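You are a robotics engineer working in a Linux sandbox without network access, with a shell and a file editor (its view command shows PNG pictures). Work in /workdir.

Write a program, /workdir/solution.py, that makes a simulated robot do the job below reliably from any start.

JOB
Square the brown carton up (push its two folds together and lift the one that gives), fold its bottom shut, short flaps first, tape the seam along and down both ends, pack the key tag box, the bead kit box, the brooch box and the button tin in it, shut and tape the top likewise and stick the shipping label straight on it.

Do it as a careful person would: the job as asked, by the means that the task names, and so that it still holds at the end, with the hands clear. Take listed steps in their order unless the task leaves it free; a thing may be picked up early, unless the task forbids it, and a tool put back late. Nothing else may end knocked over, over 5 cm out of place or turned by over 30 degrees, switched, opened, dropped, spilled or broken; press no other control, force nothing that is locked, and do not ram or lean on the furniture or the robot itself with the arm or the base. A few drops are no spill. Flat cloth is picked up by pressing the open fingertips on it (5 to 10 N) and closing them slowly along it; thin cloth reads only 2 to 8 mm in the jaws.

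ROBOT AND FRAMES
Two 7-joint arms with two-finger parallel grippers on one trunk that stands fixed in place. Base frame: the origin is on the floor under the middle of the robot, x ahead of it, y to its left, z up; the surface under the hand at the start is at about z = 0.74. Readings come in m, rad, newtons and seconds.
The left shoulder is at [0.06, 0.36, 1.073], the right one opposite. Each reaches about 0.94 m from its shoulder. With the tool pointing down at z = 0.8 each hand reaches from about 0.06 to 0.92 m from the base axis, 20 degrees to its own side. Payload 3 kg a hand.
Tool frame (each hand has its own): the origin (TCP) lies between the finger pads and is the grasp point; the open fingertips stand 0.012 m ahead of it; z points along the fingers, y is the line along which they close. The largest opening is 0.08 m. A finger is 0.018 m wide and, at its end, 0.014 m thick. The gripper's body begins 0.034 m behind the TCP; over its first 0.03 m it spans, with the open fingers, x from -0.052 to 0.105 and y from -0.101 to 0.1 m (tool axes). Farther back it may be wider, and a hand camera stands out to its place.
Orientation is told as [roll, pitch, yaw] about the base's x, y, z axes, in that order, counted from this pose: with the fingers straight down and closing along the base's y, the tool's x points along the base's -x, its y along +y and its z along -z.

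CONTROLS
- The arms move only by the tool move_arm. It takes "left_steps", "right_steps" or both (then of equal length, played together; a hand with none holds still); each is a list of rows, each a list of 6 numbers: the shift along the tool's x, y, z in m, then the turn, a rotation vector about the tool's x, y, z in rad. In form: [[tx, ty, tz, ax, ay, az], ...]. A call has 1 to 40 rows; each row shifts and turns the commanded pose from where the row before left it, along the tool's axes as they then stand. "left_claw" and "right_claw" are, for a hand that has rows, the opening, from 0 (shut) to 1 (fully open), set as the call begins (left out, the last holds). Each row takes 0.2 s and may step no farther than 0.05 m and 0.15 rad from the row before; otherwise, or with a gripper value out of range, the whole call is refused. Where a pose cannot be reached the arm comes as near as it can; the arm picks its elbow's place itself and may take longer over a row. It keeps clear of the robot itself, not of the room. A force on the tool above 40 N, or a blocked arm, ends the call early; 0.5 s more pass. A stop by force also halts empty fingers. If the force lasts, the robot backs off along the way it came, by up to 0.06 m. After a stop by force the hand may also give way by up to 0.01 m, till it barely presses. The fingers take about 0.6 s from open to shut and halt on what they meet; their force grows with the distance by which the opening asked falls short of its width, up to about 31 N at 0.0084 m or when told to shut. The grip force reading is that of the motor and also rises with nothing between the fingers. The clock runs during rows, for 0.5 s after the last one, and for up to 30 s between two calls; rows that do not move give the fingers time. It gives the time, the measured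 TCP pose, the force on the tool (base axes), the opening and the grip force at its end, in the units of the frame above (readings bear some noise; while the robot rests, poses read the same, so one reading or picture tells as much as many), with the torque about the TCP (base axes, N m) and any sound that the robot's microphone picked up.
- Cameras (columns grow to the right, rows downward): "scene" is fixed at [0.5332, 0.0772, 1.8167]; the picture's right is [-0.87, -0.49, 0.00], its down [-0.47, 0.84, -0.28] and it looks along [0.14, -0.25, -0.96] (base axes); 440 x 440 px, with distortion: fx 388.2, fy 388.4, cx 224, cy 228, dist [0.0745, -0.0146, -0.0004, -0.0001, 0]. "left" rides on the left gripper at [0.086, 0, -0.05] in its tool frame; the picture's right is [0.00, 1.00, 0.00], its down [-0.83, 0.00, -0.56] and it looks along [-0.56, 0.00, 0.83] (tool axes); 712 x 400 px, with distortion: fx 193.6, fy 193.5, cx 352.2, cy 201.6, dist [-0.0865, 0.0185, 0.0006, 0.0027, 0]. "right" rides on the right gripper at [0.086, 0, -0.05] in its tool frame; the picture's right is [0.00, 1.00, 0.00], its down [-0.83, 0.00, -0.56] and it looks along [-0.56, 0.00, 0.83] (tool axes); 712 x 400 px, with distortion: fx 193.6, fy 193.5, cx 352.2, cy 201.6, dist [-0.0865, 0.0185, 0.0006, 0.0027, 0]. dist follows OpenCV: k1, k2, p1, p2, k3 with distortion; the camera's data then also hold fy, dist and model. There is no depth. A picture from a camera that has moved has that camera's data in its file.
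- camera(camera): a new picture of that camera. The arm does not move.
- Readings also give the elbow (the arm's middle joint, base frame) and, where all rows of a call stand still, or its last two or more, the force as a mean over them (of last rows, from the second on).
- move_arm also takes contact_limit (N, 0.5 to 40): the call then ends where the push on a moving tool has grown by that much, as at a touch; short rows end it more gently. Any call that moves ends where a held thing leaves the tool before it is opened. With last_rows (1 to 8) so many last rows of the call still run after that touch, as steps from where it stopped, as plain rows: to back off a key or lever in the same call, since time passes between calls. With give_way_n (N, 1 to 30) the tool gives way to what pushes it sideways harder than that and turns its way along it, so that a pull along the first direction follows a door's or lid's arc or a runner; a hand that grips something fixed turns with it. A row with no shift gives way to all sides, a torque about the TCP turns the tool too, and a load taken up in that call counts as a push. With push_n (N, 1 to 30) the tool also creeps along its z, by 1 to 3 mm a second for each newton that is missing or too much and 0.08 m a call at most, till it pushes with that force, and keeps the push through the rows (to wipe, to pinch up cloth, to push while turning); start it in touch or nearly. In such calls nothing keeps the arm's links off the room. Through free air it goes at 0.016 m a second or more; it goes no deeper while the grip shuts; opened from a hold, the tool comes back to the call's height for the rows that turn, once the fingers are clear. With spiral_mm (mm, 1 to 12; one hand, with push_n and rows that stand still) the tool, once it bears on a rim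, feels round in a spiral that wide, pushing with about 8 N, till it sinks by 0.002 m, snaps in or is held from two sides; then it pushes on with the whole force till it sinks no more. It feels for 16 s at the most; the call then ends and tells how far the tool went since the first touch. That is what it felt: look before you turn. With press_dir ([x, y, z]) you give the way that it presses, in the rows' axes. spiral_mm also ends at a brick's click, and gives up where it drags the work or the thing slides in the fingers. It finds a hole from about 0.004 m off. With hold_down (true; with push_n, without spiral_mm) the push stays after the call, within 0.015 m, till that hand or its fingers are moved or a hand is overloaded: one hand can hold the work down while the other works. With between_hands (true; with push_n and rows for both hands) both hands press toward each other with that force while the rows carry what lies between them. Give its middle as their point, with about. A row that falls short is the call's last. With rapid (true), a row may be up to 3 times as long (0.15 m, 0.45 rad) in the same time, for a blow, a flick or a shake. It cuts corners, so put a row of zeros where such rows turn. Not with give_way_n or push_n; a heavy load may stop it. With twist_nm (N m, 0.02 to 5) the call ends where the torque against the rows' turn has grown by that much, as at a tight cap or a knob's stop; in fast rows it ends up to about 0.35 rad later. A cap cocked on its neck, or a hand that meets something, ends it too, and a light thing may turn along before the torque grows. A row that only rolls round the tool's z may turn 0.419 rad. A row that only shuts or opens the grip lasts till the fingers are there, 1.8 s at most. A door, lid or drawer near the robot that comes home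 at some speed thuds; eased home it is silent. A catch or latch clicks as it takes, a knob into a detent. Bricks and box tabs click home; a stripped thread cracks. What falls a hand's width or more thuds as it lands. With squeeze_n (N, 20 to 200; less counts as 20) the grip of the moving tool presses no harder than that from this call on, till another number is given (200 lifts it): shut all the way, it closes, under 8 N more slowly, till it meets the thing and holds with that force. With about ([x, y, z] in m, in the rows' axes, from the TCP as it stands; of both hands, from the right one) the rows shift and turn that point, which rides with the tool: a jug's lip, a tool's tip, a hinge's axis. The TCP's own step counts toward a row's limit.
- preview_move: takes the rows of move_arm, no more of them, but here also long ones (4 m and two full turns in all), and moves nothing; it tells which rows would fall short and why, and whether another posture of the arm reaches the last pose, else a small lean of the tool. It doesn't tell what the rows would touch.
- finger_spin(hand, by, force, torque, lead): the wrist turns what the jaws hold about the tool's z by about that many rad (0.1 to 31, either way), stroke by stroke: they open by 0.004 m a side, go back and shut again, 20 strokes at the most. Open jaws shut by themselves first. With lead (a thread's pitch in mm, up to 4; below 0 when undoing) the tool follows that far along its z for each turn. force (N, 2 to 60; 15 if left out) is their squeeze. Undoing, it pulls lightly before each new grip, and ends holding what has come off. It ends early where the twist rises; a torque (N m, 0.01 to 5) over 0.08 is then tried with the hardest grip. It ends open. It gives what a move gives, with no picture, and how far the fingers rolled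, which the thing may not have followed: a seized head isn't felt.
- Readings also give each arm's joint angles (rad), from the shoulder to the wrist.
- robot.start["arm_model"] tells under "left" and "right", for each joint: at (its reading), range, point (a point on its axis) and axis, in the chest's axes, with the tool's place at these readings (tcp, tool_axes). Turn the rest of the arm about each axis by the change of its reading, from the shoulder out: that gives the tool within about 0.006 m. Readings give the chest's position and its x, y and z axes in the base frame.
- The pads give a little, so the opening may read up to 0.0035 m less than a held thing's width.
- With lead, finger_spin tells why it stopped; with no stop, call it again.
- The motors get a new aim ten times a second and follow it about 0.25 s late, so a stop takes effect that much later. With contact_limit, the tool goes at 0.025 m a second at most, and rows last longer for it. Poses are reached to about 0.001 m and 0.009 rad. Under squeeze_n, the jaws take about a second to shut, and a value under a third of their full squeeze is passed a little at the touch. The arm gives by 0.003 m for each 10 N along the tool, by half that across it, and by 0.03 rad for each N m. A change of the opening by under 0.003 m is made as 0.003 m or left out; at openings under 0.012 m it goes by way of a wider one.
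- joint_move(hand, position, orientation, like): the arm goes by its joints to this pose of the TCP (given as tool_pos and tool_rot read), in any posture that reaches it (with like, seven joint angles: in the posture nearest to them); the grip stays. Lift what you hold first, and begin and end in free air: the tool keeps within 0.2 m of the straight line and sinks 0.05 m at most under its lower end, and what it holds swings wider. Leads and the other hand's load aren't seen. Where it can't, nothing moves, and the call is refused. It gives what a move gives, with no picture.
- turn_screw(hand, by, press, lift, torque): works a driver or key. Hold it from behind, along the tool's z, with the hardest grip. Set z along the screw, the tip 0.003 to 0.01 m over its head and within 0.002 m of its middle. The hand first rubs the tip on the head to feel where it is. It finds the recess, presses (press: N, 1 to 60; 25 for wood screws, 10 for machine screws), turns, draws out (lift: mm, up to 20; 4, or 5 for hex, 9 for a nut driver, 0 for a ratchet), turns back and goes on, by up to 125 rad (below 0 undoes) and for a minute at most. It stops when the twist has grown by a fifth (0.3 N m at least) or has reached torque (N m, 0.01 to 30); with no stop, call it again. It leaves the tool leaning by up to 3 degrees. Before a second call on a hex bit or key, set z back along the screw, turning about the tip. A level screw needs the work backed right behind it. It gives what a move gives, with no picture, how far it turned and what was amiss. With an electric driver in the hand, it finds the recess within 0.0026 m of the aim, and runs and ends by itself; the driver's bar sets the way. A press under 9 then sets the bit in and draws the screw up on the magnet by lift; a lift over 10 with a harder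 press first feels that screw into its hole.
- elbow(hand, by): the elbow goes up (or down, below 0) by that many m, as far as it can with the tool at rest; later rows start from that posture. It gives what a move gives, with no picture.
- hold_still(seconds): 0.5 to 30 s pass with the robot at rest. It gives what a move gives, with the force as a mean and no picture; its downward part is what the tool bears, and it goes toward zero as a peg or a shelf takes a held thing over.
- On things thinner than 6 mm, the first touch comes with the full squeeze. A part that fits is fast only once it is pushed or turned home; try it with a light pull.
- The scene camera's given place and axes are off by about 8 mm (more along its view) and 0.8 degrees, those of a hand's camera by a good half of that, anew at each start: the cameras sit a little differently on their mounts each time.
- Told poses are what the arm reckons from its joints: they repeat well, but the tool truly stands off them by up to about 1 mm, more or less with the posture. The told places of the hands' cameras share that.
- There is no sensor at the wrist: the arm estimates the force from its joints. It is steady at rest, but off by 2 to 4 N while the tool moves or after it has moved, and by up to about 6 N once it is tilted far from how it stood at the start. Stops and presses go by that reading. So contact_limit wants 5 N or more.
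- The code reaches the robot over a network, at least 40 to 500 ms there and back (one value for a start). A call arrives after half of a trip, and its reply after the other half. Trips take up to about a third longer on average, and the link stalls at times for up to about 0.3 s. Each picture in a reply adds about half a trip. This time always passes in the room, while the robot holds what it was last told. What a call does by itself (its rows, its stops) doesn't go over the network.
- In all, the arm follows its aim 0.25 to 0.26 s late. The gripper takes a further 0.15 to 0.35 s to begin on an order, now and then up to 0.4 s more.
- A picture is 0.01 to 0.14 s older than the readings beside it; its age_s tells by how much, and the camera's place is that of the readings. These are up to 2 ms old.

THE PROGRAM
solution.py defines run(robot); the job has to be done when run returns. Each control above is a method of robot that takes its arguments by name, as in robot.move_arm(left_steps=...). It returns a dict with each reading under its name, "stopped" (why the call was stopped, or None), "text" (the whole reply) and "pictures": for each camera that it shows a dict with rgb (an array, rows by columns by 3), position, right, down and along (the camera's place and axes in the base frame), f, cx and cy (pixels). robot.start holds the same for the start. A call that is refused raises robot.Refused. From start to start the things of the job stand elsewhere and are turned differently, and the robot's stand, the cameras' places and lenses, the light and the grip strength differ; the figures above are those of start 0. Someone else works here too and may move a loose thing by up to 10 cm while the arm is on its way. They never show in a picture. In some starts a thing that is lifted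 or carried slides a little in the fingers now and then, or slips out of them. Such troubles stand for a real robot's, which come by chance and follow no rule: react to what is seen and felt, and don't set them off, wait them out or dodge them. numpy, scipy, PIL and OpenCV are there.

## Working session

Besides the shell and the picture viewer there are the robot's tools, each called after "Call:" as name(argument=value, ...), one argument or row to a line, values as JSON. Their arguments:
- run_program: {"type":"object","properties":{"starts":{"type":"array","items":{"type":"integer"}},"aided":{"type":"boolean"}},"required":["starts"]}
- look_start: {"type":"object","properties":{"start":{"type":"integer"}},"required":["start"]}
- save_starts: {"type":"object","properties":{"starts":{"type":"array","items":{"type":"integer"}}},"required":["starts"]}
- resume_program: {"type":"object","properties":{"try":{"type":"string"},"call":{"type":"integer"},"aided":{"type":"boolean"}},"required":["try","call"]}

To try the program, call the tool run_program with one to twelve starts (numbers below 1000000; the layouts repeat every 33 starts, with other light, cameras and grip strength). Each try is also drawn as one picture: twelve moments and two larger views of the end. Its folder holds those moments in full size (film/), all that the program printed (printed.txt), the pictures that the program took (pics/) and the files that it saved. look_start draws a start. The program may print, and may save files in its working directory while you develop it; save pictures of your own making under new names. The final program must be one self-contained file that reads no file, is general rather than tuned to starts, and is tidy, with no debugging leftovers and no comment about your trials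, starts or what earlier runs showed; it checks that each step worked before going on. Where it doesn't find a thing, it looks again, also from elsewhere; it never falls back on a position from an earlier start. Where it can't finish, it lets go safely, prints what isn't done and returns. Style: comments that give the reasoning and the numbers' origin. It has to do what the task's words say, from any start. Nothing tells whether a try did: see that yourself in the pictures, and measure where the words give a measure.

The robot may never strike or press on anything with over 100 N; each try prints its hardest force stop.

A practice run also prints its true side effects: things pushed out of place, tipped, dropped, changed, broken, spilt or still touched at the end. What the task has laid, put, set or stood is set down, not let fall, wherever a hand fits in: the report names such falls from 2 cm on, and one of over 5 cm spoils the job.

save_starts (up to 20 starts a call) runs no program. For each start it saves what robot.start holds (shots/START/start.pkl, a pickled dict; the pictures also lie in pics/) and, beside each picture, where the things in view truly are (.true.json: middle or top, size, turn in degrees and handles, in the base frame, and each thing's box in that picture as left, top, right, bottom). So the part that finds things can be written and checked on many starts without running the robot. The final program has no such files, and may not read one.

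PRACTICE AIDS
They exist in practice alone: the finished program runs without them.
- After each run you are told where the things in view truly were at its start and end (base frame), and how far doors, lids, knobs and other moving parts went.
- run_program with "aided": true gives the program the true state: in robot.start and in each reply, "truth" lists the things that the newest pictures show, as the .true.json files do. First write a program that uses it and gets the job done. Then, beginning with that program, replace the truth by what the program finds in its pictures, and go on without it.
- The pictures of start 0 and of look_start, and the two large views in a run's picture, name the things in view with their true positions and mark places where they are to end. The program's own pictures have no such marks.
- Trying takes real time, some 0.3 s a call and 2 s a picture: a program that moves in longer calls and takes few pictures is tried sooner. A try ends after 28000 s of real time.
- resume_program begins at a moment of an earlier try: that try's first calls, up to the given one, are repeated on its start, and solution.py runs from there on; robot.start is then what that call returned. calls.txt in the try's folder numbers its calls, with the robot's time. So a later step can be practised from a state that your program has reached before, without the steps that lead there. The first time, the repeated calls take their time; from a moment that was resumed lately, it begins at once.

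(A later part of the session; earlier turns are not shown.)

```bash
cd /workdir; wc -l src/*.py; ls; ls old | tail -5; grep -n "def " src/e_job.py src/d_eyes.py
```

```text
   134 src/a_geom.py
   266 src/b_arm.py
   269 src/c_poses.py
   412 src/d_eyes.py
   911 src/e_job.py
  1992 total
col.py
dev
ed.py
kk.py
kt.py
last.sh
lay.py
lg.sh
lg2.sh
lq.sh
mk.sh
old
pics
plans.py
rec.py
runs
shots
solution.py
src
start0
tab.py
tmp
v.py
src_128
t1.py
t2.py
t3.py
v1
src/e_job.py:15:    def __init__(self, robot):
src/e_job.py:28:    def steps(self):
src/e_job.py:35:    def attempt(self, name, step):
src/e_job.py:50:    def let_go(self):
src/e_job.py:70:    def picture(self, hand):
src/e_job.py:75:    def look(self, poses):
src/e_job.py:81:    def retire(self, hand):
src/e_job.py:88:    def seek(self, name, find, hands, near, round_by=0.):
src/e_job.py:96:    def locate(self, name, find, hand, places, away):
src/e_job.py:108:    def approach(self, name, find, place, plan, avoid=()):
src/e_job.py:121:    def feel(self, hand, direction, force, give, reach):
src/e_job.py:136:    def expect(self, flaps, angle):
src/e_job.py:141:    def see_box(self, views):
src/e_job.py:142:        def on_its_side(floor, skew):
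src/e_job.py:160:    def measure_box(self, hands=HANDS):
src/e_job.py:163:        def find(views):
src/e_job.py:168:    def see_flat(self, views):
src/e_job.py:171:    def survey(self):
src/e_job.py:197:    def fixtures(self):
src/e_job.py:203:    def bulk(self):
src/e_job.py:207:    def others(self, *names):
src/e_job.py:212:    def make_room(self):
src/e_job.py:215:        def drawback(site):
src/e_job.py:241:    def flat_way(self, flat):
src/e_job.py:243:        def drawback(way):
src/e_job.py:251:    def drag(self):
src/e_job.py:253:        def plan(flat):
src/e_job.py:276:    def grasps(self, name, choices=None):
src/e_job.py:293:    def best_grasp(self, name, choices, onward):
src/e_job.py:302:    def pick(self, name, choices, onward):
src/e_job.py:306:        def find(views):
src/e_job.py:314:        def plan(place):
src/e_job.py:330:    def take_hold(self, name):
src/e_job.py:335:    def free_place(self, name, *following):
src/e_job.py:342:        def lack(place, things):
src/e_job.py:353:        def drawback(first):
src/e_job.py:360:    def put_aside(self, name, *following):
src/e_job.py:363:        def goal(grasp):
src/e_job.py:378:    def settle(self):
src/e_job.py:397:    def nudge(self, name, good):
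src/e_job.py:403:        def choice(way, yaw):
src/e_job.py:424:    def set_down(self, path, hand='left'):
src/e_job.py:430:    def square_up(self):
src/e_job.py:434:        def plan(flat):
src/e_job.py:441:        def lifted(press):
src/e_job.py:445:        def opened(angle, rise=0.):
src/e_job.py:448:        def right_alone(angles, press, down):
src/e_job.py:474:    def roll(self, box, goal, along):
src/e_job.py:482:        def go(part, **options):
src/e_job.py:491:    def stand_up(self):
src/e_job.py:498:    def turn_over(self):
src/e_job.py:511:    def fold(self):
src/e_job.py:528:    def stroke(self, flap, seen):
src/e_job.py:551:    def crease(self, flap):
src/e_job.py:553:        def on_face(angles):
src/e_job.py:569:    def spin(self, by):
src/e_job.py:581:            def both(frames, beyond, height=0.):
src/e_job.py:599:    def tape(self):
src/e_job.py:622:    def ways_to_tape(self, gun):
src/e_job.py:629:    def take_gun(self):
src/e_job.py:633:        def plan(gun):
src/e_job.py:645:    def grip_gun(self, tool, state):
src/e_job.py:654:    def run_tape(self):
src/e_job.py:673:    def put_gun(self):
src/e_job.py:689:    def fetch_gun(self):
src/e_job.py:716:    def way_home(self, gun, spare):
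src/e_job.py:720:        def room(tools):
src/e_job.py:723:        def drawback(choice):
src/e_job.py:729:        def descent(grip):
src/e_job.py:745:    def rake(self, gun, way):
src/e_job.py:758:    def bend_near_flap(self, there, back, opening):
src/e_job.py:774:    def pack(self):
src/e_job.py:802:    def look_into_box(self):
src/e_job.py:813:    def put_in(self, name, offset, lean, y, beneath, gap):
src/e_job.py:816:        def way_in(grasp):
src/e_job.py:844:    def clear_feeder(self):
src/e_job.py:848:        def drawback(site):
src/e_job.py:858:    def stick_label(self):
src/e_job.py:870:    def lay_label(self):
src/e_job.py:873:        def plan(label):
src/e_job.py:904:def run(robot):
src/d_eyes.py:16:def cell_of(place):
src/d_eyes.py:20:def block(frame, middle, half):
src/d_eyes.py:24:def drum(frame, middle, radius, half):
src/d_eyes.py:29:def carton_shape(box, skew=0., upper=(0, 0, 0, 0), lower=(0, 0, 0, 0)):
src/d_eyes.py:43:def flat_shape(flat):
src/d_eyes.py:51:def gun_shape(gun):
src/d_eyes.py:62:    def __init__(self, hand, picture, mounts, table=None):
src/d_eyes.py:76:    def bearings(self, points, mounts=None):
src/d_eyes.py:82:    def pixels(self, points, mounts=None):
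src/d_eyes.py:91:    def read(image, pixels):
src/d_eyes.py:96:    def shows(self, colour):
src/d_eyes.py:105:    def toward(self, *colours):
src/d_eyes.py:109:    def outline(self, solids):
src/d_eyes.py:130:    def edges(self, solids, evidence, reach):
src/d_eyes.py:150:def fit(views, evidence, shape, guess, doubt, reaches=(16, 10, 6, 4, 3, 2), calibrate=False):
src/d_eyes.py:160:    def mounted(trial):
src/d_eyes.py:163:    def outwardness(trial):
src/d_eyes.py:187:def best_fit(views, evidence, shape, guesses, doubt):
src/d_eyes.py:192:def share_of(views, colours, height):
src/d_eyes.py:204:def camera_shift(views):
src/d_eyes.py:218:def largest(mask):
src/d_eyes.py:223:def find_table(views):
src/d_eyes.py:231:def find_leaflet(views, table, label):
src/d_eyes.py:243:def patches(views, colour, height, size):
src/d_eyes.py:247:def peaks(score, region):
src/d_eyes.py:254:def located(views, evidence, shape, height, guesses, least, calibrate=False):
src/d_eyes.py:257:    def placed_shape(numbers):
src/d_eyes.py:267:def find_flat(views, table, known=None):
src/d_eyes.py:277:    def slit_light(frame):
src/d_eyes.py:286:def good_shape(name, half, good):
src/d_eyes.py:291:def find_good(views, table, name, half):
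src/d_eyes.py:300:def find_fallen_good(views, table, name):
src/d_eyes.py:302:    def frame(numbers):
src/d_eyes.py:320:def find_gun(views, table):
src/d_eyes.py:327:def find_fallen_gun(views, table):
src/d_eyes.py:329:    def frame(numbers):
src/d_eyes.py:339:    def redness(yaw, pitch):
src/d_eyes.py:358:def find_label(views, table):
src/d_eyes.py:369:def find_carton(views, frame_of, guess, uppers, lower):
src/d_eyes.py:373:    def shape(numbers):
src/d_eyes.py:387:def taped(views, box, end):
src/d_eyes.py:395:def in_box(view, box, name):
src/d_eyes.py:402:def on_feeder(view, label):
src/d_eyes.py:408:def find_stuck_label(views, goal):
```

```bash
cd /workdir; sed -n 1,430p src/e_job.py
```

```text
# ---------------------------------------------------------------- the job

# The hand's body just fits between the short flaps, so the goods go in a row across the middle, two high.
# For each: the grasp's offset and lean, which let the camera clear the near rim, then its y, what it lies on,
# and how high over that or over the table it is brought there.
PACKING = (('bead kit box', 0.029, 8, 0.03, None, 0.015), ('brooch box', 0, 12, -0.046, None, 0.019),
           ('key tag box', 0.029, 8, 0.031, 'bead kit box', 0.008), ('button tin', 0, 12, -0.045, 'brooch box', 0.008))


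class Job:
    """The steps of the job. Each goes on from the state that it finds, so that it can be tried again."""

    def __init__(self, robot):
        self.robot, self.arms = robot, Arms(robot)
        self.mounts = {hand: np.zeros(6) for hand in HANDS}
        self.views = {hand: View(hand, robot.start['pictures'][hand], self.mounts) for hand in HANDS}      # the newest
        self.site = vec(0.62, -0.11)        # where both arms have most freedom for all that is done to the carton
        self.box, self.bottom = None, 0     # its frame, and how far the lower flaps are folded in
        self.flaps, self.former = np.zeros(4), []       # the upper flaps' angles, and those that they may still have
        self.inside = {}                    # how much the open box showed of each of the goods' colours
        self.gun_state = 'at home'          # or 'in use', or 'astray'
        self.missed = []                    # grips on the fallen gun that have not worked
        self.half = {name: half for name, (_, half) in GOODS.items()}       # the goods' half sizes as they lie
        self.handled = None                 # the one of the goods that was gone for and isn't put down yet

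    def steps(self):
        return (('looking at the table', self.survey), ('making room', self.make_room),
                ('squaring the carton up', self.square_up), ('standing it bottom up', self.stand_up),
                ('folding the bottom', self.fold), ('taping the bottom', self.tape),
                ('turning it over', self.turn_over), ('packing', self.pack), ('folding the top', self.fold),
                ('taping the top', self.tape), ('labelling', self.stick_label))

    def attempt(self, name, step):
        """Tries a step till it works, and gives whether it did. It bears with a dozen slips, or four other troubles."""
        troubles = 0
        while troubles < 12:
            try:
                if troubles and self.box is not None:
                    self.measure_box()
                step()
                return True
            except Trouble as trouble:
                print('Trouble in %s: %s' % (name, trouble))
                troubles += 1 if isinstance(trouble, Slipped) else 3
                self.let_go()
        return False

    def let_go(self):
        """Puts down what the hands hold, and draws them back from what they touch."""
        arms = self.arms
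        with suppress(Trouble):
            if arms.holds('right') and self.gun_state == 'in use':
                arms.move({'right': raised(arms.measured('right'), 0.08)}, step=0.01)
                self.put_gun()
        for hand in HANDS:
            with suppress(Trouble):
                if arms.holds(hand):
                    self.set_down([raised(arms.aim[hand], TABLE + 0.015 - arms.aim[hand][2, 3])], hand)
            if arms.aim[hand][2, 3] < SAFE_HEIGHT - 0.01:
                with suppress(Trouble):
                    arms.grip({hand: arms.width(hand) + 0.014})
                with suppress(Trouble):
                    back = backed(arms.aim[hand], 0.03)
                    arms.move({hand: [back, raised(back, 0.06)]}, step=0.01)

    # ------------------------------------------------------------ looking and feeling

    def picture(self, hand):
        picture = self.robot.camera(camera=hand)['pictures'][hand]
        self.views[hand] = View(hand, picture, self.mounts, self.views[hand].table)
        return self.views[hand]

    def look(self, poses):
        with suppress(Hindered):        # a picture from wherever the hand has got to is of use as well
            self.arms.prepare_all({hand: [T] * 2 for hand, T in poses.items()}, self.site)
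            self.arms.move(poses, opening={hand: 0.08 for hand in poses})
        return [self.picture(hand) for hand in poses]

    def retire(self, hand):
        """Takes a hand out of the other one's way, to where its camera still has the site in view."""
        watching = shifted(view_pose(vec(*self.site, ON_FLAPS), 55 * OUTWARD[hand]), (-0.08, -0.28 * OUTWARD[hand], 0))
        if distance(self.arms.aim[hand], watching) > 0.01:
            self.arms.prepare(hand, [watching] * 2)
            self.arms.grip({hand: 0.08})

    def seek(self, name, find, hands, near, round_by=0.):
        """Looks for a thing where it was last seen, and then from farther off and from other sides."""
        for azimuths, away in (((-55, 55 + round_by), 0.42), ((-40, 40), 0.56), ((-95, 95), 0.5)):
            found = find(self.look({hand: view_pose(near[:3, 3], azimuths[HANDS.index(hand)], away) for hand in hands}))
            if found is not None:
                return found
        raise Trouble('the %s is not to be seen' % name)

    def locate(self, name, find, hand, places, away):
        """Looks round one place after the other for a thing that has fallen. What is seen far off the pictures'
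        middle is looked at again."""
        for _ in range(6):
            place, *places = places
            found = find([self.look({hand: view_pose(vec(*place, TABLE + 0.04), azimuth * OUTWARD[hand], away)})[0]
                          for azimuth in (-20, 35, 90)], self.table)
            if found is not None and np.linalg.norm(found[:2, 3] - place) < 0.13:
                return found
            places = places + [place] if found is None else [found[:2, 3]] + places
        raise Trouble('the %s is not to be seen' % name)

    def approach(self, name, find, place, plan, avoid=()):
        """Brings the hands to the first poses of the paths plan(place), which are over the thing, and looks at
        it again from there. If it has been moved, begins anew. Gives the thing's place."""
        for _ in range(4):
            paths = plan(place)
            self.arms.prepare_all(paths, self.site, avoid)
            self.arms.move({hand: path[0] for hand, path in paths.items()}, opening={hand: 0.08 for hand in paths})
            seen = find([self.picture(hand) for hand in paths])
            if seen is not None and distance(seen, place) < 0.012 and angle_between(seen, place) < 8:
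                return seen
            place = self.seek(name, find, list(paths), place) if seen is None else seen
        raise Trouble('the %s does not stay in place' % name)

    def feel(self, hand, direction, force, give, reach):
        """Goes on in that direction till the hand pushes with `force`; `give` is how far it yields to a newton."""
        self.arms.move({hand: self.arms.aim[hand]}, dwell=1)
        free, gone = self.arms.force(hand), 0.
        for _ in range(20):
            missing = force - (free - self.arms.force(hand)) @ direction
            if abs(missing) < 1.5:
                return gone
            step = min(missing * give, 0.004)
            gone += step
            if gone > reach:
                break
            self.arms.move({hand: shifted(self.arms.aim[hand], step * direction)}, dwell=2)
        raise Trouble('the %s hand feels nothing where the carton should be' % hand)

    def expect(self, flaps, angle):
        """Notes the angle at which those upper flaps are to rest. Till they are seen, they may also stand as before."""
        self.former.append(self.flaps)
        self.flaps = np.where([flap in flaps for flap in FLAPS], angle, self.flaps)

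    def see_box(self, views):
        def on_its_side(floor, skew):
            return rolled(raised(floor, CARD / 2 + (SIDE - CARD / 2) * cosd(skew)), 90)
        if self.box[2, 2] < 0.5:
            found = find_carton(views, on_its_side, level(*self.box[:2, 3], TABLE, heading(self.box[:3, 0])),
                                [np.zeros(4)], [self.bottom] * 4)
            if found is None:
                return None
            if abs(found[1]) > 20:
                raise Trouble('the carton does not stay square')
            self.box = on_its_side(found[0], 0)
        else:
            found = find_carton(views, lambda box, skew: box, self.box, [self.flaps] + self.former, [self.bottom] * 4)
            if found is None:
                return None
            # A flap that hasn't been bent yet stands more truly upright than it can be measured, a short one above all.
            self.box, self.flaps, self.former = found[0], found[2] * (np.abs(found[2]) > (25, 25, 9, 9)), []
        return self.box

    def measure_box(self, hands=HANDS):
        """The box is light and yields a little to every touch. A hand that is not named looks on from where it is.
        The right hand goes round with the box, to keep its end in view."""
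        def find(views):
            return self.see_box(views + [self.picture(hand) for hand in HANDS if hand not in hands])
        round_by = np.clip(heading(self.box[:3, 0]) - WORK_YAW, 0, 35)
        return self.seek('carton', find, hands, raised(self.box, 0.02), round_by)

    def see_flat(self, views):
        return find_flat(views, self.table, self.flat)

    def survey(self):
        """Finds the things. The flat carton, seen from three sides by each hand, also shows how the cameras sit."""
        views = list(self.views.values())
        for x, away in ((0.65, 0.46), (0.58, 0.56)):
            for y, azimuth in ((0.3, 0), (0.05, 50), (0, 100)):
                views += self.look({hand: view_pose(vec(x, -0.15 - y * OUTWARD[hand], TABLE), azimuth * OUTWARD[hand], away)
                                    for hand in HANDS})
            for hand in HANDS:
                self.mounts[hand] = np.r_[camera_shift([view for view in views if view.hand == hand]), 0, 0, 0]
            self.table = find_table(views)
            self.flat = find_flat(views, self.table)
            self.goods = {name: find_good(views, self.table, name, self.half[name]) for name in GOODS}
            self.gun, self.label = find_gun(views, self.table), find_label(views, self.table)
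            things = {'flat carton': self.flat, 'tape gun': self.gun, 'label': self.label, **self.goods}
            missing = [name for name, place in things.items() if place is None]
            if not missing:
                break
        else:
            raise Trouble('not to be seen: ' + ', '.join(missing))
        columns = self.table[:, (GRID[0, :, 1] > -0.35) & (GRID[0, :, 1] < 0)]
        self.front = GRID[0, 0, 0] + CELL * np.median(columns.argmax(0))
        self.leaflet = find_leaflet(views, self.table, self.label)
        self.arms.fixtures = self.fixtures()

    # ------------------------------------------------------------ making room

    def fixtures(self):
        """What has to stay where it is, as boxes: the feeder, the gun and the leaflet."""
        return [(self.label @ pose((0.014, 0, -0.04)), (0.071, 0.06, 0.04)),
                (self.gun @ pose((0.066, 0, 0)), (0.087, 0.0625, GUN_MIDDLE)),
                (self.gun @ pose(HANDLE), (0.0665, 0.012, 0.015))] + self.leaflet

    def bulk(self):
        """The standing box with its flaps, as a box."""
        return self.box, (END, SIDE, TOP + FLAP)

    def others(self, *names):
        """All that is on the table, as boxes, but for the named goods. The box's near flap may stand out."""
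        carton = (self.flat, (0.187, 0.126, 0.008)) if self.box is None else (self.box, (END, SIDE + FLAP, TOP + FLAP))
        return self.fixtures() + [carton] + [(T, self.half[name]) for name, T in self.goods.items() if name not in names]

    def make_room(self):
        work, taping = work_points(), gun_points(tape_way(level(0, 0, ON_BOTTOM, TAPE_YAW))[0]) - 0.1 * UP

        def drawback(site):
            # The carton must stand on the table, and the left hand reaches 0.77 m with the fingers down.
            lack = (self.front + 0.095 - site[0], np.linalg.norm(site - SHOULDER['left'][:2]) - 0.77,
                    0.012 - clearance(work + (*site, 0), self.fixtures()),
                    0.012 - clearance(taping + (*site, 0), self.leaflet))
            return 10 * np.maximum(lack, 0).sum() + np.linalg.norm(site - self.site)
        self.site = min((vec(x, y) for x in sweep(0.5, 0.7, 0.01) for y in sweep(-0.22, 0.02, 0.01)), key=drawback)
        self.settle()
        moved = []
        for _ in range(10):
            way = self.flat_way(self.flat)
            self.needed = np.vstack([np.vstack([work, taping]) + (*self.site, 0)]
                                    + [flat_points(T) for T in densify(way, 0.03, 10)])
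            in_the_way = [name for name, place in self.goods.items()
                          if name not in moved and clearance(self.needed, [(place, self.half[name])]) < 0.02]
            if in_the_way:
                in_the_way.sort(key=lambda name: -self.grasps(name)[0][0])
                self.retire('right')
                self.put_aside(*in_the_way)
                moved.append(in_the_way[0])
            elif distance(self.flat, way[-1]) > 0.015 or angle_between(self.flat, way[-1]) > 6:
                self.drag()
            else:
                return
        raise Trouble('the flat carton does not come to its place')

    def flat_way(self, flat):
        """The shortest way to the site that keeps off the fixtures; it is turned at one place on the way."""
        def drawback(way):
            lack = [0.015 - clearance(flat_points(T), self.fixtures()) for T in densify(way, 0.04, 15)]
            return 10 * np.maximum(lack, 0).sum() + sum(map(distance, way, way[1:]))
        places = [flat[:2, 3], self.site] + [(x, y) for x in self.front + sweep(0.09, 0.27, 0.03)
                                             for y in sweep(-0.28, 0, 0.035)]
        return min(([flat, level(*place, TABLE, heading(flat[:3, 0])), level(*place, TABLE, WORK_YAW),
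                     level(*self.site, TABLE, WORK_YAW)] for place in places), key=drawback)

    def drag(self):
        """Both hands press on the flat carton with 10 N and take it along: they grip it better than the table."""
        def plan(flat):
            way = self.flat_way(flat)
            yaw = heading(flat[:3, 0])
            by = wrap(WORK_YAW - yaw)
            first = np.clip(np.mean(DRAG_RANGE) - by / 2, *DRAG_RANGE)
            last = np.clip(first + by, *DRAG_RANGE)
            # Where the left hand would have to stretch, both go toward it, as far as they stay on the carton.
            stretch = (SHOULDER['left'] - at(level(*flat[:3, 3], first), (-DRAG_REACH, 0, 0))) * (1, 1, 0)
            room = np.maximum(vec(0.165, 0.105, 0) - DRAG_REACH * np.abs(turn(UP, first - yaw)[:, 0]), 0)
            aside = np.clip(max(0, np.linalg.norm(stretch) - 0.7) * unit(stretch) @ flat[:3, :3], -room, room)
            frames = [level(*(T[:3, 3] + turn(UP, yaw + now - first) @ aside), now)
                      for T, now in zip(way, (first, first, last, last))]
            frames = densify(frames if abs(last - first - by) < 1 else frames[:3], 0.05, 6)
            return {hand: [drag_pose(hand, frames[0], 0.1), drag_pose(hand, frames[0], 0.012)]
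                    + [drag_pose(hand, T, -0.004) for T in frames] + [drag_pose(hand, frames[-1], 0.05)]
                    for hand in HANDS}
        paths = plan(self.approach('flat carton', self.see_flat, self.flat, plan))
        self.arms.move({hand: path[1] for hand, path in paths.items()}, opening={hand: 0 for hand in HANDS}, step=0.02)
        self.arms.move({hand: path[2] for hand, path in paths.items()}, step=0.005)
        self.flat = level(*self.site, TABLE, WORK_YAW)
        self.arms.move({hand: path[3:] for hand, path in paths.items()}, step=0.015, spin=5)
        self.flat = self.seek('flat carton', self.see_flat, HANDS, self.flat)

    def grasps(self, name, choices=None):
        """Grasps on one of the goods, best first, each with its merit: room round the hand, and plainness."""
        half, rated = self.half[name], []
        spins = range(0, 360, 30 if name == 'button tin' else 180)
        offsets = (0, 0.02, -0.02) if half[0] > 0.04 else (0,)
        choices = choices or [(offset, depth, lean, tilt) for offset in offsets for depth in (0.018, 0.012)
                              for lean in (0, 20, -20) for tilt in (0, 12, -12, 22, -22)]
        things, points = self.others(name), hand_points(2 * half[1] + 0.016)
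        for spin in spins:
            for offset, depth, lean, tilt in choices:
                grasp = grasp_pose(half, spin, offset, depth, lean, tilt)
                tool = self.goods[name] @ grasp
                room = min(clearance(at(tool, points), things), at(tool, points)[:, 2].min() - TABLE, 0.008)
                awkward = abs(lean) / 20 + abs(tilt) / 8 + abs(offset) / 0.02 + abs(depth - 0.018) / 0.01 + tool[0, 0]
                rated.append((room - 0.0007 * awkward, grasp))
        return sorted(rated, key=lambda entry: -entry[0])

    def best_grasp(self, name, choices, onward):
        """The merit of the best grasp that the arm can make, the grasp and its path; onward(grasp) is what follows."""
        for merit, grasp in self.grasps(name, choices)[:40]:
            tool = self.goods[name] @ grasp
            path = [raised(tool, 0.075), tool, raised(tool, 0.06)] + onward(grasp)
            if self.arms.ease('left', path) > 0.1:
                return merit, grasp, path
        return -1, None, None

    def pick(self, name, choices, onward):
        """Takes one of the goods up with the left hand, and gives the grasp."""
        chosen, self.handled = [], name

        def find(views):
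            found = find_good(views, self.table, name, self.half[name])
            if found is None:
                return None
            # Of the turns in which the thing looks the same, keep the one that it was known by.
            spin = wrap(heading(found[:3, 0]) - heading(self.goods[name][:3, 0]), 180) * (name != 'button tin')
            return level(*found[:3, 3], heading(self.goods[name][:3, 0]) + spin)

        def plan(place):
            self.goods[name] = place
            _, grasp, path = self.best_grasp(name, choices, onward)
            if grasp is None:
                raise Trouble('the %s is out of reach' % name)
            chosen.append(grasp)
            return {'left': path}

        self.goods[name] = self.approach(name, find, self.goods[name], plan)
        tool = self.goods[name] @ chosen[-1]
        self.arms.move({'left': raised(tool, 0.03)}, opening={'left': 2 * self.half[name][1] + 0.016}, step=0.02)
        self.arms.move({'left': tool}, step=0.008)
        self.take_hold(name)
        self.arms.move({'left': raised(tool, 0.06)}, step=0.015)
        return chosen[-1]

    def take_hold(self, name):
        self.arms.grip({'left': 0}, squeeze_n=20)
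        if abs(self.arms.width('left') - 2 * self.half[name][1]) > 0.006:
            raise Slipped('the %s is not in the hand' % name)

    def free_place(self, name, *following):
        """A place for one of the goods that is near by and leaves places for those that follow."""
        half = vec(0.045, 0.03, 0.017)      # the largest of the goods' sizes
        places = np.array([(x, y) for x in sweep(self.front + 0.06, 0.8, 0.015) for y in sweep(0.08, 0.46, 0.02)])
        around = np.array([(x, y, 0) for x in sweep(-0.045, 0.045, 0.015) for y in sweep(-0.03, 0.03, 0.015)])
        hand = at(grasp_pose(self.half[name], 0, 0, 0.012), hand_points(0.076))

        def lack(place, things):
            # It must lie on the table, outside the room that the work needs, and be easy to take up again.
            good = level(*place, TABLE + half[2], 0)
            return np.maximum((0.1 * (not self.table[cell_of(place + (0, 0.055))]),
                               0.03 - clearance(self.needed, [(good, half)]),
                               0.012 - clearance(at(good, np.vstack([around, hand])), things),
                               np.linalg.norm(place - SHOULDER['left'][:2]) - 0.73), 0).sum()
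        now, later = (np.array([lack(place, things) for place in places])
                      for things in (self.others(name), self.others(name, *following)))
        taken = np.maximum(0.105 - np.abs(places[:, None] - places).max(2), 0)

        def drawback(first):
            total, left = now[first], later + taken[first]
            for _ in following:
                total, left = total + left.min(), left + taken[left.argmin()]
            return 30 * total + np.linalg.norm(places[first] - self.goods[name][:2, 3])
        return places[min(range(len(places)), key=drawback)]

    def put_aside(self, name, *following):
        half, others, place = self.half[name], self.others(name), self.free_place(name, *following)

        def goal(grasp):
            return min((level(*place, TABLE + half[2], yaw) for yaw in range(0, 360, 30 if name == 'button tin' else 180)),
                       key=lambda good: (good @ grasp)[0, 0])

        grasp = self.pick(name, None, lambda grasp: [raised(goal(grasp) @ grasp, 0.06), goal(grasp) @ grasp])
        # It is carried low, in case it slips, unless that takes it too near to the feeder.
        way = [raised(T, 0.06) for T in (self.goods[name], goal(grasp))]
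        if min(clearance(np.vstack([block(T, 0, half), at(T @ grasp, hand_points(0.08))]), others)
               for T in densify(way)) < 0.015:
            way = [raised(T, 0.05) for T in way]
        self.arms.move({'left': [T @ grasp for T in way] + [raised(goal(grasp) @ grasp, 0.025)]}, step=0.03)
        self.set_down([raised(goal(grasp) @ grasp, -0.003)])
        self.goods[name], self.handled = goal(grasp), None
        self.arms.move({'left': raised(self.arms.aim['left'], 0.06)}, step=0.02)

    def settle(self):
        """Sees how the one of the goods has come to rest that was lost, and nudges it till it lies on the table.
        The box is high enough to pack it on a narrow side, too."""
        name = self.handled
        if name not in self.goods:
            return
        half, near = GOODS[name][1], self.goods[name][:2, 3]
        self.retire('right')
        for _ in range(6):
            good = self.locate(name, partial(find_fallen_good, name=name), 'left', [near, self.site + (0, 0.25)], 0.34)
            up = np.abs(good[2, :3]).argmax()
            if abs(good[2, up]) > cosd(12) and good[2, 3] - TABLE - 0.012 < half[up] <= 0.03:
                order = ([2, 1, 0], [0, 2, 1], [0, 1, 2])[up]
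                self.goods[name] = level(*good[:2, 3], TABLE + half[up], heading(good[:3, order[0]]))
                self.half[name], self.handled = half[order], None
                return
            near = self.nudge(name, good)
        raise Trouble('the %s does not lie flat' % name)

    def nudge(self, name, good):
        """Pushes near the top of a thing that stands on end, leans or lies on others. Gives where it should fall."""
        half, things = GOODS[name][1], self.others(name)
        corners = block(good, 0, half)
        height = max(corners[:, 2].max() - 0.012, TABLE + 0.02)

        def choice(way, yaw):
            ahead = vec(cosd(way), sind(way), 0)
            reach = np.ptp(corners @ ahead) / 2 + 0.014
            first, last = (placed((*(good[:3, 3] + (gone - reach) * ahead)[:2], height), turn(UP, yaw) @ DOWN, FINGERTIP)
                           for gone in (-0.012, 0.05))
            fallen = level(*(good[:3, 3] + 0.055 * ahead)[:2], TABLE + half[2], heading(good[:3, 0]))
            room = (clearance(np.vstack([at(T, hand_points(0)) for T in densify([first, last])]), things),
                    clearance(block(fallen, 0, half), things), (fallen[0, 3] - self.front - 0.06) / 2)
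            # It tips over most easily along its thin way.
            merit = 3 * min(room[0], 0.005) + np.minimum(room[1:], 0.02).sum() + 0.05 * abs(ahead @ good[:3, 2])
            return merit - 1e-5 * abs(yaw), [raised(first, 0.06), first, last, raised(last, 0.06)], fallen[:2, 3]
        for _, path, place in sorted((choice(way, yaw) for way in range(0, 360, 20) for yaw in (-90, -45, 0, 45)),
                                     key=lambda entry: -entry[0]):
            if self.arms.ease('left', path) > 0.1:
                self.arms.prepare('left', path)
                self.arms.move({'left': path[0]}, opening={'left': 0})
                self.arms.move({'left': path[1:3]}, step=0.005, contact_limit=10)
                self.arms.move({'left': raised(self.arms.aim['left'], 0.06)}, step=0.015)
                return place
        raise Trouble('the %s is out of reach' % name)

    def set_down(self, path, hand='left'):
        self.arms.move({hand: path}, step=0.0025, contact_limit=6)
        self.arms.grip({hand: self.arms.width(hand) + 0.014})

    # ------------------------------------------------------------ the carton

    def square_up(self):
```

```bash
cd /workdir; cat src/a_geom.py src/b_arm.py
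```

```text
from contextlib import suppress
from functools import partial
from itertools import count, product

import cv2
import numpy as np
from scipy import ndimage, optimize
from scipy.spatial.transform import Rotation

# ---------------------------------------------------------------- geometry
# Poses are 4 x 4 matrices, lengths are in metres and angles in degrees unless said otherwise.

UP = np.array([0., 0., 1.])
TABLE = 0.74


class Trouble(Exception):
    """A step did not work and cannot be made good."""


class Slipped(Trouble):
    """What a hand held has left it."""


class Hindered(Trouble):
    """A hand has stopped short of its aim without touching anything, as it does before the other arm."""


def vec(*values):
    return np.array(values, float)


def unit(v):
    return np.asarray(v, float) / np.linalg.norm(v)


def sind(angle):
    return np.sin(np.radians(angle))


def cosd(angle):
    return np.cos(np.radians(angle))


def heading(v):
    return np.degrees(np.arctan2(v[1], v[0]))


def wrap(angle, period=360):
    return (angle + period / 2) % period - period / 2


def turn(axis, angle):
    return Rotation.from_rotvec(unit(axis) * np.radians(angle)).as_matrix()


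def pose(place=(0, 0, 0), rotation=np.eye(3)):
    T = np.eye(4)
    T[:3, :3], T[:3, 3] = rotation, place
    return T


def level(x, y, z, yaw):
    return pose((x, y, z), turn(UP, yaw))


def inv(T):
    return pose(-T[:3, :3].T @ T[:3, 3], T[:3, :3].T)


def at(T, points):
    return np.asarray(points, float) @ T[:3, :3].T + T[:3, 3]


def shifted(T, offset):
    return pose(T[:3, 3] + offset, T[:3, :3])


def raised(T, height):
    return shifted(T, UP * height)


def backed(T, distance):
    """The tool pose T drawn back along its fingers."""
    return T @ pose((0, 0, -distance))


def axes(z, x):
    """The rotation with that z axis whose x axis lies as near to x as it can."""
    z = unit(z)
    x = unit(np.asarray(x, float) - np.dot(x, z) * z)
    return np.column_stack([x, np.cross(z, x), z])


def placed(point, rotation, local):
    """The pose with that rotation which brings its own point `local` to `point`."""
    return pose(np.asarray(point, float) - rotation @ np.asarray(local, float), rotation)


def about(point, axis, angle):
    return placed(point, turn(axis, angle), point)


def angle_between(A, B):
    return np.degrees(np.arccos(np.clip((np.trace(A[:3, :3].T @ B[:3, :3]) - 1) / 2, -1, 1)))


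def distance(A, B):
    return np.linalg.norm(A[:3, 3] - B[:3, 3])


def blend(A, B, share):
    spin = Rotation.from_matrix(A[:3, :3].T @ B[:3, :3]).as_rotvec()
    return pose(A[:3, 3] + share * (B[:3, 3] - A[:3, 3]),
                A[:3, :3] @ Rotation.from_rotvec(spin * share).as_matrix())


def pieces(A, B, step, spin):
    return max(1, int(np.ceil(max(distance(A, B) / step, angle_between(A, B) / spin) - 1e-3)))


def densify(path, step=0.02, spin=4):
    dense = [path[0]]
    for A, B in zip(path, path[1:]):
        n = pieces(A, B, step, spin)
        dense += [blend(A, B, (i + 1) / n) for i in range(n)]
    return dense


def sweep(first, last, step):
    """Values from first to last, both included, no farther apart than step."""
    return np.linspace(first, last, max(1, int(np.ceil(abs(last - first) / step - 1e-6))) + 1)


# ---------------------------------------------------------------- the arms
# The rows of move_arm are followed by the least joint motion, so where the joints end up depends on
# the posture that a path is begun in. Paths are therefore rehearsed on this model of the arm (link
# lengths and ranges as in robot.start["arm_model"], the ranges less 0.035 rad that the arm keeps off).

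HANDS = ('left', 'right')
DOWN = np.diag([-1., 1., -1.])          # the tool's axes at orientation [0, 0, 0]
JOINT_LOW = vec(-2.862, -1.728, -2.862, 0.105, -2.862, -0.576, -3.648)
JOINT_HIGH = vec(2.862, 1.728, 2.862, 3.037, 2.862, 3.124, 2.077)
SHOULDER = {'left': vec(0.06, 0.36, 1.073), 'right': vec(0.06, -0.36, 1.073)}
MIRROR = {'left': vec(-1, 1, -1, 1, -1, 1, -1), 'right': np.ones(7)}
LINKS = np.array([(0, 0, 0), (0, 0, 0), (0, 0, 0.316), (0.0825, 0, 0), (-0.0825, 0, 0.384), (0, 0, 0),
                  (-0.088, 0, 0.107)])
FLANGE = 0.1                            # from the last joint to the TCP
SAFE_HEIGHT = 1.1                       # a hand is clear of all that stands on the table from here up


def spins(k, angles):
    """Rotations about the coordinate axis k by an array of angles in rad."""
    i, j = (k + 1) % 3, (k + 2) % 3
    R = np.zeros(np.shape(angles) + (3, 3))
    R[..., k, k] = 1
    R[..., i, i] = R[..., j, j] = np.cos(angles)
    R[..., j, i] = np.sin(angles)
    R[..., i, j] = -np.sin(angles)
    return R


def chain(hand, Q):
    """For postures Q (n x 7): the tool's axes and place, and each joint's place and axis."""
    R, p = np.eye(3)[None], np.tile(SHOULDER[hand], (len(Q), 1))
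    places, directions = [], []
    for i in range(7):
        k = 1 if i % 2 else 2
        p = p + R @ LINKS[i]
        R = R @ spins(k, Q[:, i] * MIRROR[hand][i])
        places.append(p)
        directions.append(R[:, :, k] * MIRROR[hand][i])
    return R, p + R[:, :, 2] * FLANGE, np.stack(places, 1), np.stack(directions, 1)


def postures(hand, T, samples=48):
    """Postures that reach T: the last joint is sampled and the other six follow in closed form."""
    q7 = np.tile(np.linspace(JOINT_LOW[6], JOINT_HIGH[6], samples), 2)
    branch = np.repeat([1., -1.], samples)
    R6 = T[:3, :3] @ spins(2, -q7 * MIRROR[hand][6])
    reach = SHOULDER[hand] - T[:3, 3] + R6 @ (LINKS[6] + UP * FLANGE)
    upper, fore = LINKS[2] + LINKS[3], LINKS[4]
    a, b = np.linalg.norm(upper), np.linalg.norm(fore)
    with np.errstate(invalid='ignore'):
        q4 = (np.pi - np.arccos((a * a + b * b - (reach * reach).sum(1)) / (2 * a * b))
              + np.arctan2(upper[0], upper[2]) + np.arctan2(-fore[0], fore[2]))
        v4 = spins(1, -q4) @ -upper - fore
        v6 = np.einsum('nji,nj->ni', R6, reach)
        q6 = np.arctan2(-v6[:, 0], v6[:, 2]) + branch * np.arccos(v4[:, 2] / np.hypot(v6[:, 0], v6[:, 2]))
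    q6 = wrap(q6 - 1.3, 2 * np.pi) + 1.3
    u = np.einsum('nij,nj->ni', spins(1, q6), v6)
    q5 = wrap(np.arctan2(v4[:, 1], v4[:, 0]) - np.arctan2(u[:, 1], u[:, 0]), 2 * np.pi)
    S = R6 @ spins(1, -q6) @ spins(2, -q5) @ spins(1, -q4)
    Q = np.vstack([np.c_[np.arctan2(s * S[:, 1, 2], s * S[:, 0, 2]), s * np.arccos(np.clip(S[:, 2, 2], -1, 1)),
                         np.arctan2(s * S[:, 2, 1], -s * S[:, 2, 0]), q4, q5, q6, q7 * MIRROR[hand][6]]
                   for s in (1, -1)]) * MIRROR[hand]
    return Q[np.isfinite(Q).all(1)]


def freedom(hand, Q, avoid=()):
    """What is left of each range, in rad, and of the room round elbow and forearm (0.2 m count as 1 rad): the
    room to the trunk, to the table and to the boxes in `avoid`, each given by its frame and half sizes."""
    left = np.minimum(Q - JOINT_LOW, JOINT_HIGH - Q)
    left[:, 3] = np.minimum(left[:, 3], Q[:, 3] - 0.6)      # the arm is straight at 0.47 rad
    _, _, places, directions = chain(hand, Q)
    elbow, wrist = places[:, 3], places[:, 4]
    # The forearm is 0.05 m thick round these points; toward the wrist it is cranked to the inner side.
    forearm = np.array([wrist + MIRROR[hand][0] * (aside * directions[:, 5] - back * directions[:, 4])
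                        for back, aside in ((0, -0.02), (0, 0.08), (0.1, 0.07), (0.2, 0.04))])
    room = [np.hypot(*elbow[:, :2].T) - 0.2, elbow[:, 2] - 0.88, np.hypot(*wrist[:, :2].T) - 0.25,
            forearm[..., 2].min(0) - TABLE - 0.05]
    room += [np.linalg.norm(np.maximum(np.abs(at(inv(frame), forearm)) - half, 0), axis=2).min(0) - 0.05
             for frame, half in avoid]
    return np.c_[left, 5 * np.transpose(room)]


def follow(hand, Q, path, avoid=()):
    """Yields postures, joint places and freedoms along the path as the arm would go it from each of Q."""
    Q = np.array(Q, float).reshape(-1, 7)
    for T in densify(path):
        before = Q
        for _ in range(2):
            R, p, places, directions = chain(hand, Q)
            D = T[:3, :3] @ R.transpose(0, 2, 1)
            error = np.c_[T[:3, 3] - p, 0.15 * (D[:, 2, 1] - D[:, 1, 2]), 0.15 * (D[:, 0, 2] - D[:, 2, 0]),
                          0.15 * (D[:, 1, 0] - D[:, 0, 1])]
            J = np.concatenate([np.cross(directions, p[:, None] - places), 0.3 * directions], 2)
            Q = Q + (J @ np.linalg.solve(J.transpose(0, 2, 1) @ J + 2.5e-5 * np.eye(6), error[..., None]))[..., 0]
        # Near a singular posture the joints race or the tool falls behind; both count as lost freedom.
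        yield Q, places, np.c_[freedom(hand, Q, avoid), 2 * (0.5 - np.abs(Q - before).max(1)),
                               1 - 250 * np.linalg.norm(error, axis=1)]


def rehearse(hand, Q, path, avoid=()):
    """The least freedom along the path for each starting posture; below 0 the path is not followed."""
    return np.min([free.min(1) for _, _, free in follow(hand, Q, path, avoid)], 0)


def best_posture(hand, path, avoid=()):
    """The posture to begin the path in, with its least freedom."""
    Q = postures(hand, path[0])
    Q = Q[freedom(hand, Q).min(1) > -0.1]
    if not len(Q):
        return None, -9.
    least = rehearse(hand, Q, path, avoid)
    # The arm won't keep to the rehearsal exactly, so the postures nearby must not do much worse.
    least = np.minimum(least, np.where(np.abs(Q[:, None] - Q).max(2) < 0.3, least + 0.4, 9).min(1))
    return Q[least.argmax()], least.max()


class Arms:
    """Moves the hands along paths of absolute poses and keeps the newest readings."""

    def __init__(self, robot):
        self.robot, self.now, self.fixtures, self.sounds = robot, robot.start, [], ''
        self.aim = {hand: self.measured(hand) for hand in HANDS}

    def measured(self, hand):
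        tilt = Rotation.from_euler('xyz', self.now[hand + '_tool_rot']).as_matrix()
        return pose(self.now[hand + '_tool_pos'], tilt @ DOWN)

    def force(self, hand):
        return np.array(self.now[hand + '_contact_force'])

    def width(self, hand):
        return self.now[hand + '_width']

    def holds(self, hand):
        return self.now[hand + '_gripper_force'] > 10 and self.width(hand) > 0.015

    def joints(self, hand):
        return np.array(self.now[hand + '_joint angles'])

    def move(self, paths, step=0.04, spin=7, opening=None, dwell=0, **options):
        """Takes each hand of `paths` through its poses, in step with the other, in rows of at most `step`
        and `spin`. Returns whether a touch that was asked for ended the move."""
        paths = {hand: [path] if isinstance(path, np.ndarray) else path for hand, path in paths.items()}
        dense = {hand: [self.aim[hand]] for hand in paths}
        for goals in zip(*paths.values()):
            n = max(pieces(dense[hand][-1], goal, step, spin) for hand, goal in zip(paths, goals))
            for hand, goal in zip(paths, goals):
                begin = dense[hand][-1]
                dense[hand] += [blend(begin, goal, (i + 1) / n) for i in range(n)]
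        dense = {hand: path + [path[-1]] * dwell for hand, path in dense.items()}
        claws = {hand + '_claw': float(np.clip(gap / 0.08, 0, 1)) for hand, gap in (opening or {}).items()}
        for first in range(0, len(next(iter(dense.values()))) - 1, 40):
            part = {hand: path[first:first + 41] for hand, path in dense.items()}
            steps = {hand + '_steps': [self.row(A, B) for A, B in zip(path, path[1:])] for hand, path in part.items()}
            self.now = self.robot.move_arm(**steps, **claws, **options)
            claws = {}
            if self.arrive({hand: path[-1] for hand, path in part.items()}, 'contact_limit' in options):
                return True
        return False

    def arrive(self, goals, touch=False):
        """Takes note of how a move ended. Gives whether it was by a touch, and raises what else has stopped it."""
        stopped = self.now['stopped']
        # The arm gives 0.3 mm a newton; what lies beyond twice that was not reached.
        short = [hand for hand, T in goals.items() if angle_between(self.measured(hand), T) > 4
                 or distance(self.measured(hand), T) > 0.006 + np.linalg.norm(self.force(hand)) / 1500]
        self.aim.update({hand: self.measured(hand) if short else T for hand, T in goals.items()})
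        self.sounds += ''.join(line for line in self.now['text'].splitlines() if line.startswith('heard'))
        if stopped:     # a stop also takes the push off a hand that holds still
            self.aim = {hand: self.measured(hand) for hand in HANDS}
        if stopped and 'left the tool' in stopped:
            raise Slipped('what was held has left the hand')
        if stopped and not touch:
            raise Trouble(stopped)
        if short and not stopped:
            raise Hindered('the %s hand fell short' % short[0])
        return bool(stopped)

    @staticmethod
    def row(A, B):
        D = inv(A) @ B
        return [float(v) for v in (*D[:3, 3], *Rotation.from_matrix(D[:3, :3]).as_rotvec())]

    def grip(self, opening, **options):
        self.move({hand: self.aim[hand] for hand in opening}, opening=opening, **options)

    def swing(self, hand, T, posture):
        """Goes to T in the given posture, by the joints."""
        orientation = Rotation.from_matrix(T[:3, :3] @ DOWN).as_euler('xyz')
        try:
            self.now = self.robot.joint_move(hand=hand, position=T[:3, 3].tolist(), orientation=orientation.tolist(),
                                             like=posture.tolist())
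        except self.robot.Refused:
            raise Hindered('the %s arm finds no way' % hand)
        self.arrive({hand: T})

    @staticmethod
    def overhead(hand, T):
        """The pose from which T is come down on: at a safe height, and no farther out than is easily reached."""
        wrist = at(T, (0, 0, -0.2)) + UP * max(0., SAFE_HEIGHT - T[2, 3])
        out = (wrist - SHOULDER[hand]) * (1, 1, 0)
        excess = max(0., np.linalg.norm(out) - np.sqrt(max(0.68 ** 2 - (wrist[2] - SHOULDER[hand][2]) ** 2, 0.1)))
        return shifted(T, wrist - at(T, (0, 0, -0.2)) - excess * unit(out))

    def round_trip(self, hand, path):
        return [self.overhead(hand, path[0]), *path, self.overhead(hand, path[-1])]

    def ease(self, hand, path, avoid=()):
        """The freedom that a path leaves the arm at best."""
        return best_posture(hand, self.round_trip(hand, path), [*self.fixtures, *avoid])[1]

    def easiest(self, hand, paths, avoid=(), enough=9):
        """The number of the first path that leaves the arm enough freedom, or of the one that leaves it most."""
        return int(np.argmax([min(self.ease(hand, path, avoid), enough) for path in paths]))

    def ease_now(self, hand, path, avoid=()):
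        """The freedom that a path leaves the arm if it is gone from the present posture."""
        return rehearse(hand, self.joints(hand), [self.aim[hand]] + path, [*self.fixtures, *avoid])[0]

    def swivel(self, hand, path):
        """Moves the elbow round, while the hand keeps its place, if that makes a hard path easier."""
        turned = self.joints(hand) + np.outer(sweep(-1, 1, 0.1), np.eye(7)[2])
        *_, (Q, _, _) = follow(hand, turned, [self.aim[hand]] * 6)
        least = rehearse(hand, Q, [self.aim[hand]] + path, self.fixtures)
        # A smaller change is safer, and so is a posture whose neighbours do well, too.
        merit = np.minimum(ndimage.minimum_filter1d(least, 3), 0.3) - 0.1 * np.abs(Q - self.joints(hand)).max(1)
        if self.ease_now(hand, path) < min(0.1, merit.max() - 0.05):
            with suppress(Hindered):
                self.swing(hand, self.aim[hand], Q[merit.argmax()])

    def rise(self, hand):
        """Takes a hand up out of the work. If a joint comes to its end on the way, a turn of the hand frees it."""
        with suppress(Hindered):
            self.move({hand: self.overhead(hand, self.aim[hand])})
        if self.aim[hand][2, 3] < SAFE_HEIGHT - 0.04:
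            goals = [self.overhead(hand, self.aim[hand] @ pose(rotation=turn(axis, angle)))
                     for angle in (-20, 20, -40, 40) for axis in np.eye(3)]
            self.move({hand: max(goals, key=lambda goal: self.ease_now(hand, [goal]))})

    def prepare(self, hand, path, avoid=()):
        """Brings a hand over the beginning of a path, in a posture that can go all of it and leave it again.
        The arm keeps its posture unless another one is clearly better, or unless it gets stuck on the way."""
        trip = self.round_trip(hand, path)
        direct = self.ease_now(hand, [self.overhead(hand, self.aim[hand])] + trip, avoid)
        best = -9 if direct > 0.45 else self.ease(hand, path, avoid)
        if direct > best - min(0.15, abs(best) / 4):
            with suppress(Hindered):
                self.move({hand: [self.overhead(hand, self.aim[hand]), trip[0]]})
                return
        posture, _ = best_posture(hand, trip, [*self.fixtures, *avoid])
        if posture is None:
            raise Hindered('the %s arm does not reach so far' % hand)
        self.rise(hand)
        self.swing(hand, trip[0], posture)

    def prepare_all(self, paths, middle, avoid=()):
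        """Prepares the hands in turn, first the one nearest to the middle, unless the other arm is in its way."""
        order = sorted(paths, key=lambda hand: np.linalg.norm(self.aim[hand][:2, 3] - middle))
        try:
            for hand in order:
                self.prepare(hand, paths[hand], avoid)
        except Hindered:
            for hand in order[::-1]:
                self.prepare(hand, paths[hand], avoid)
```

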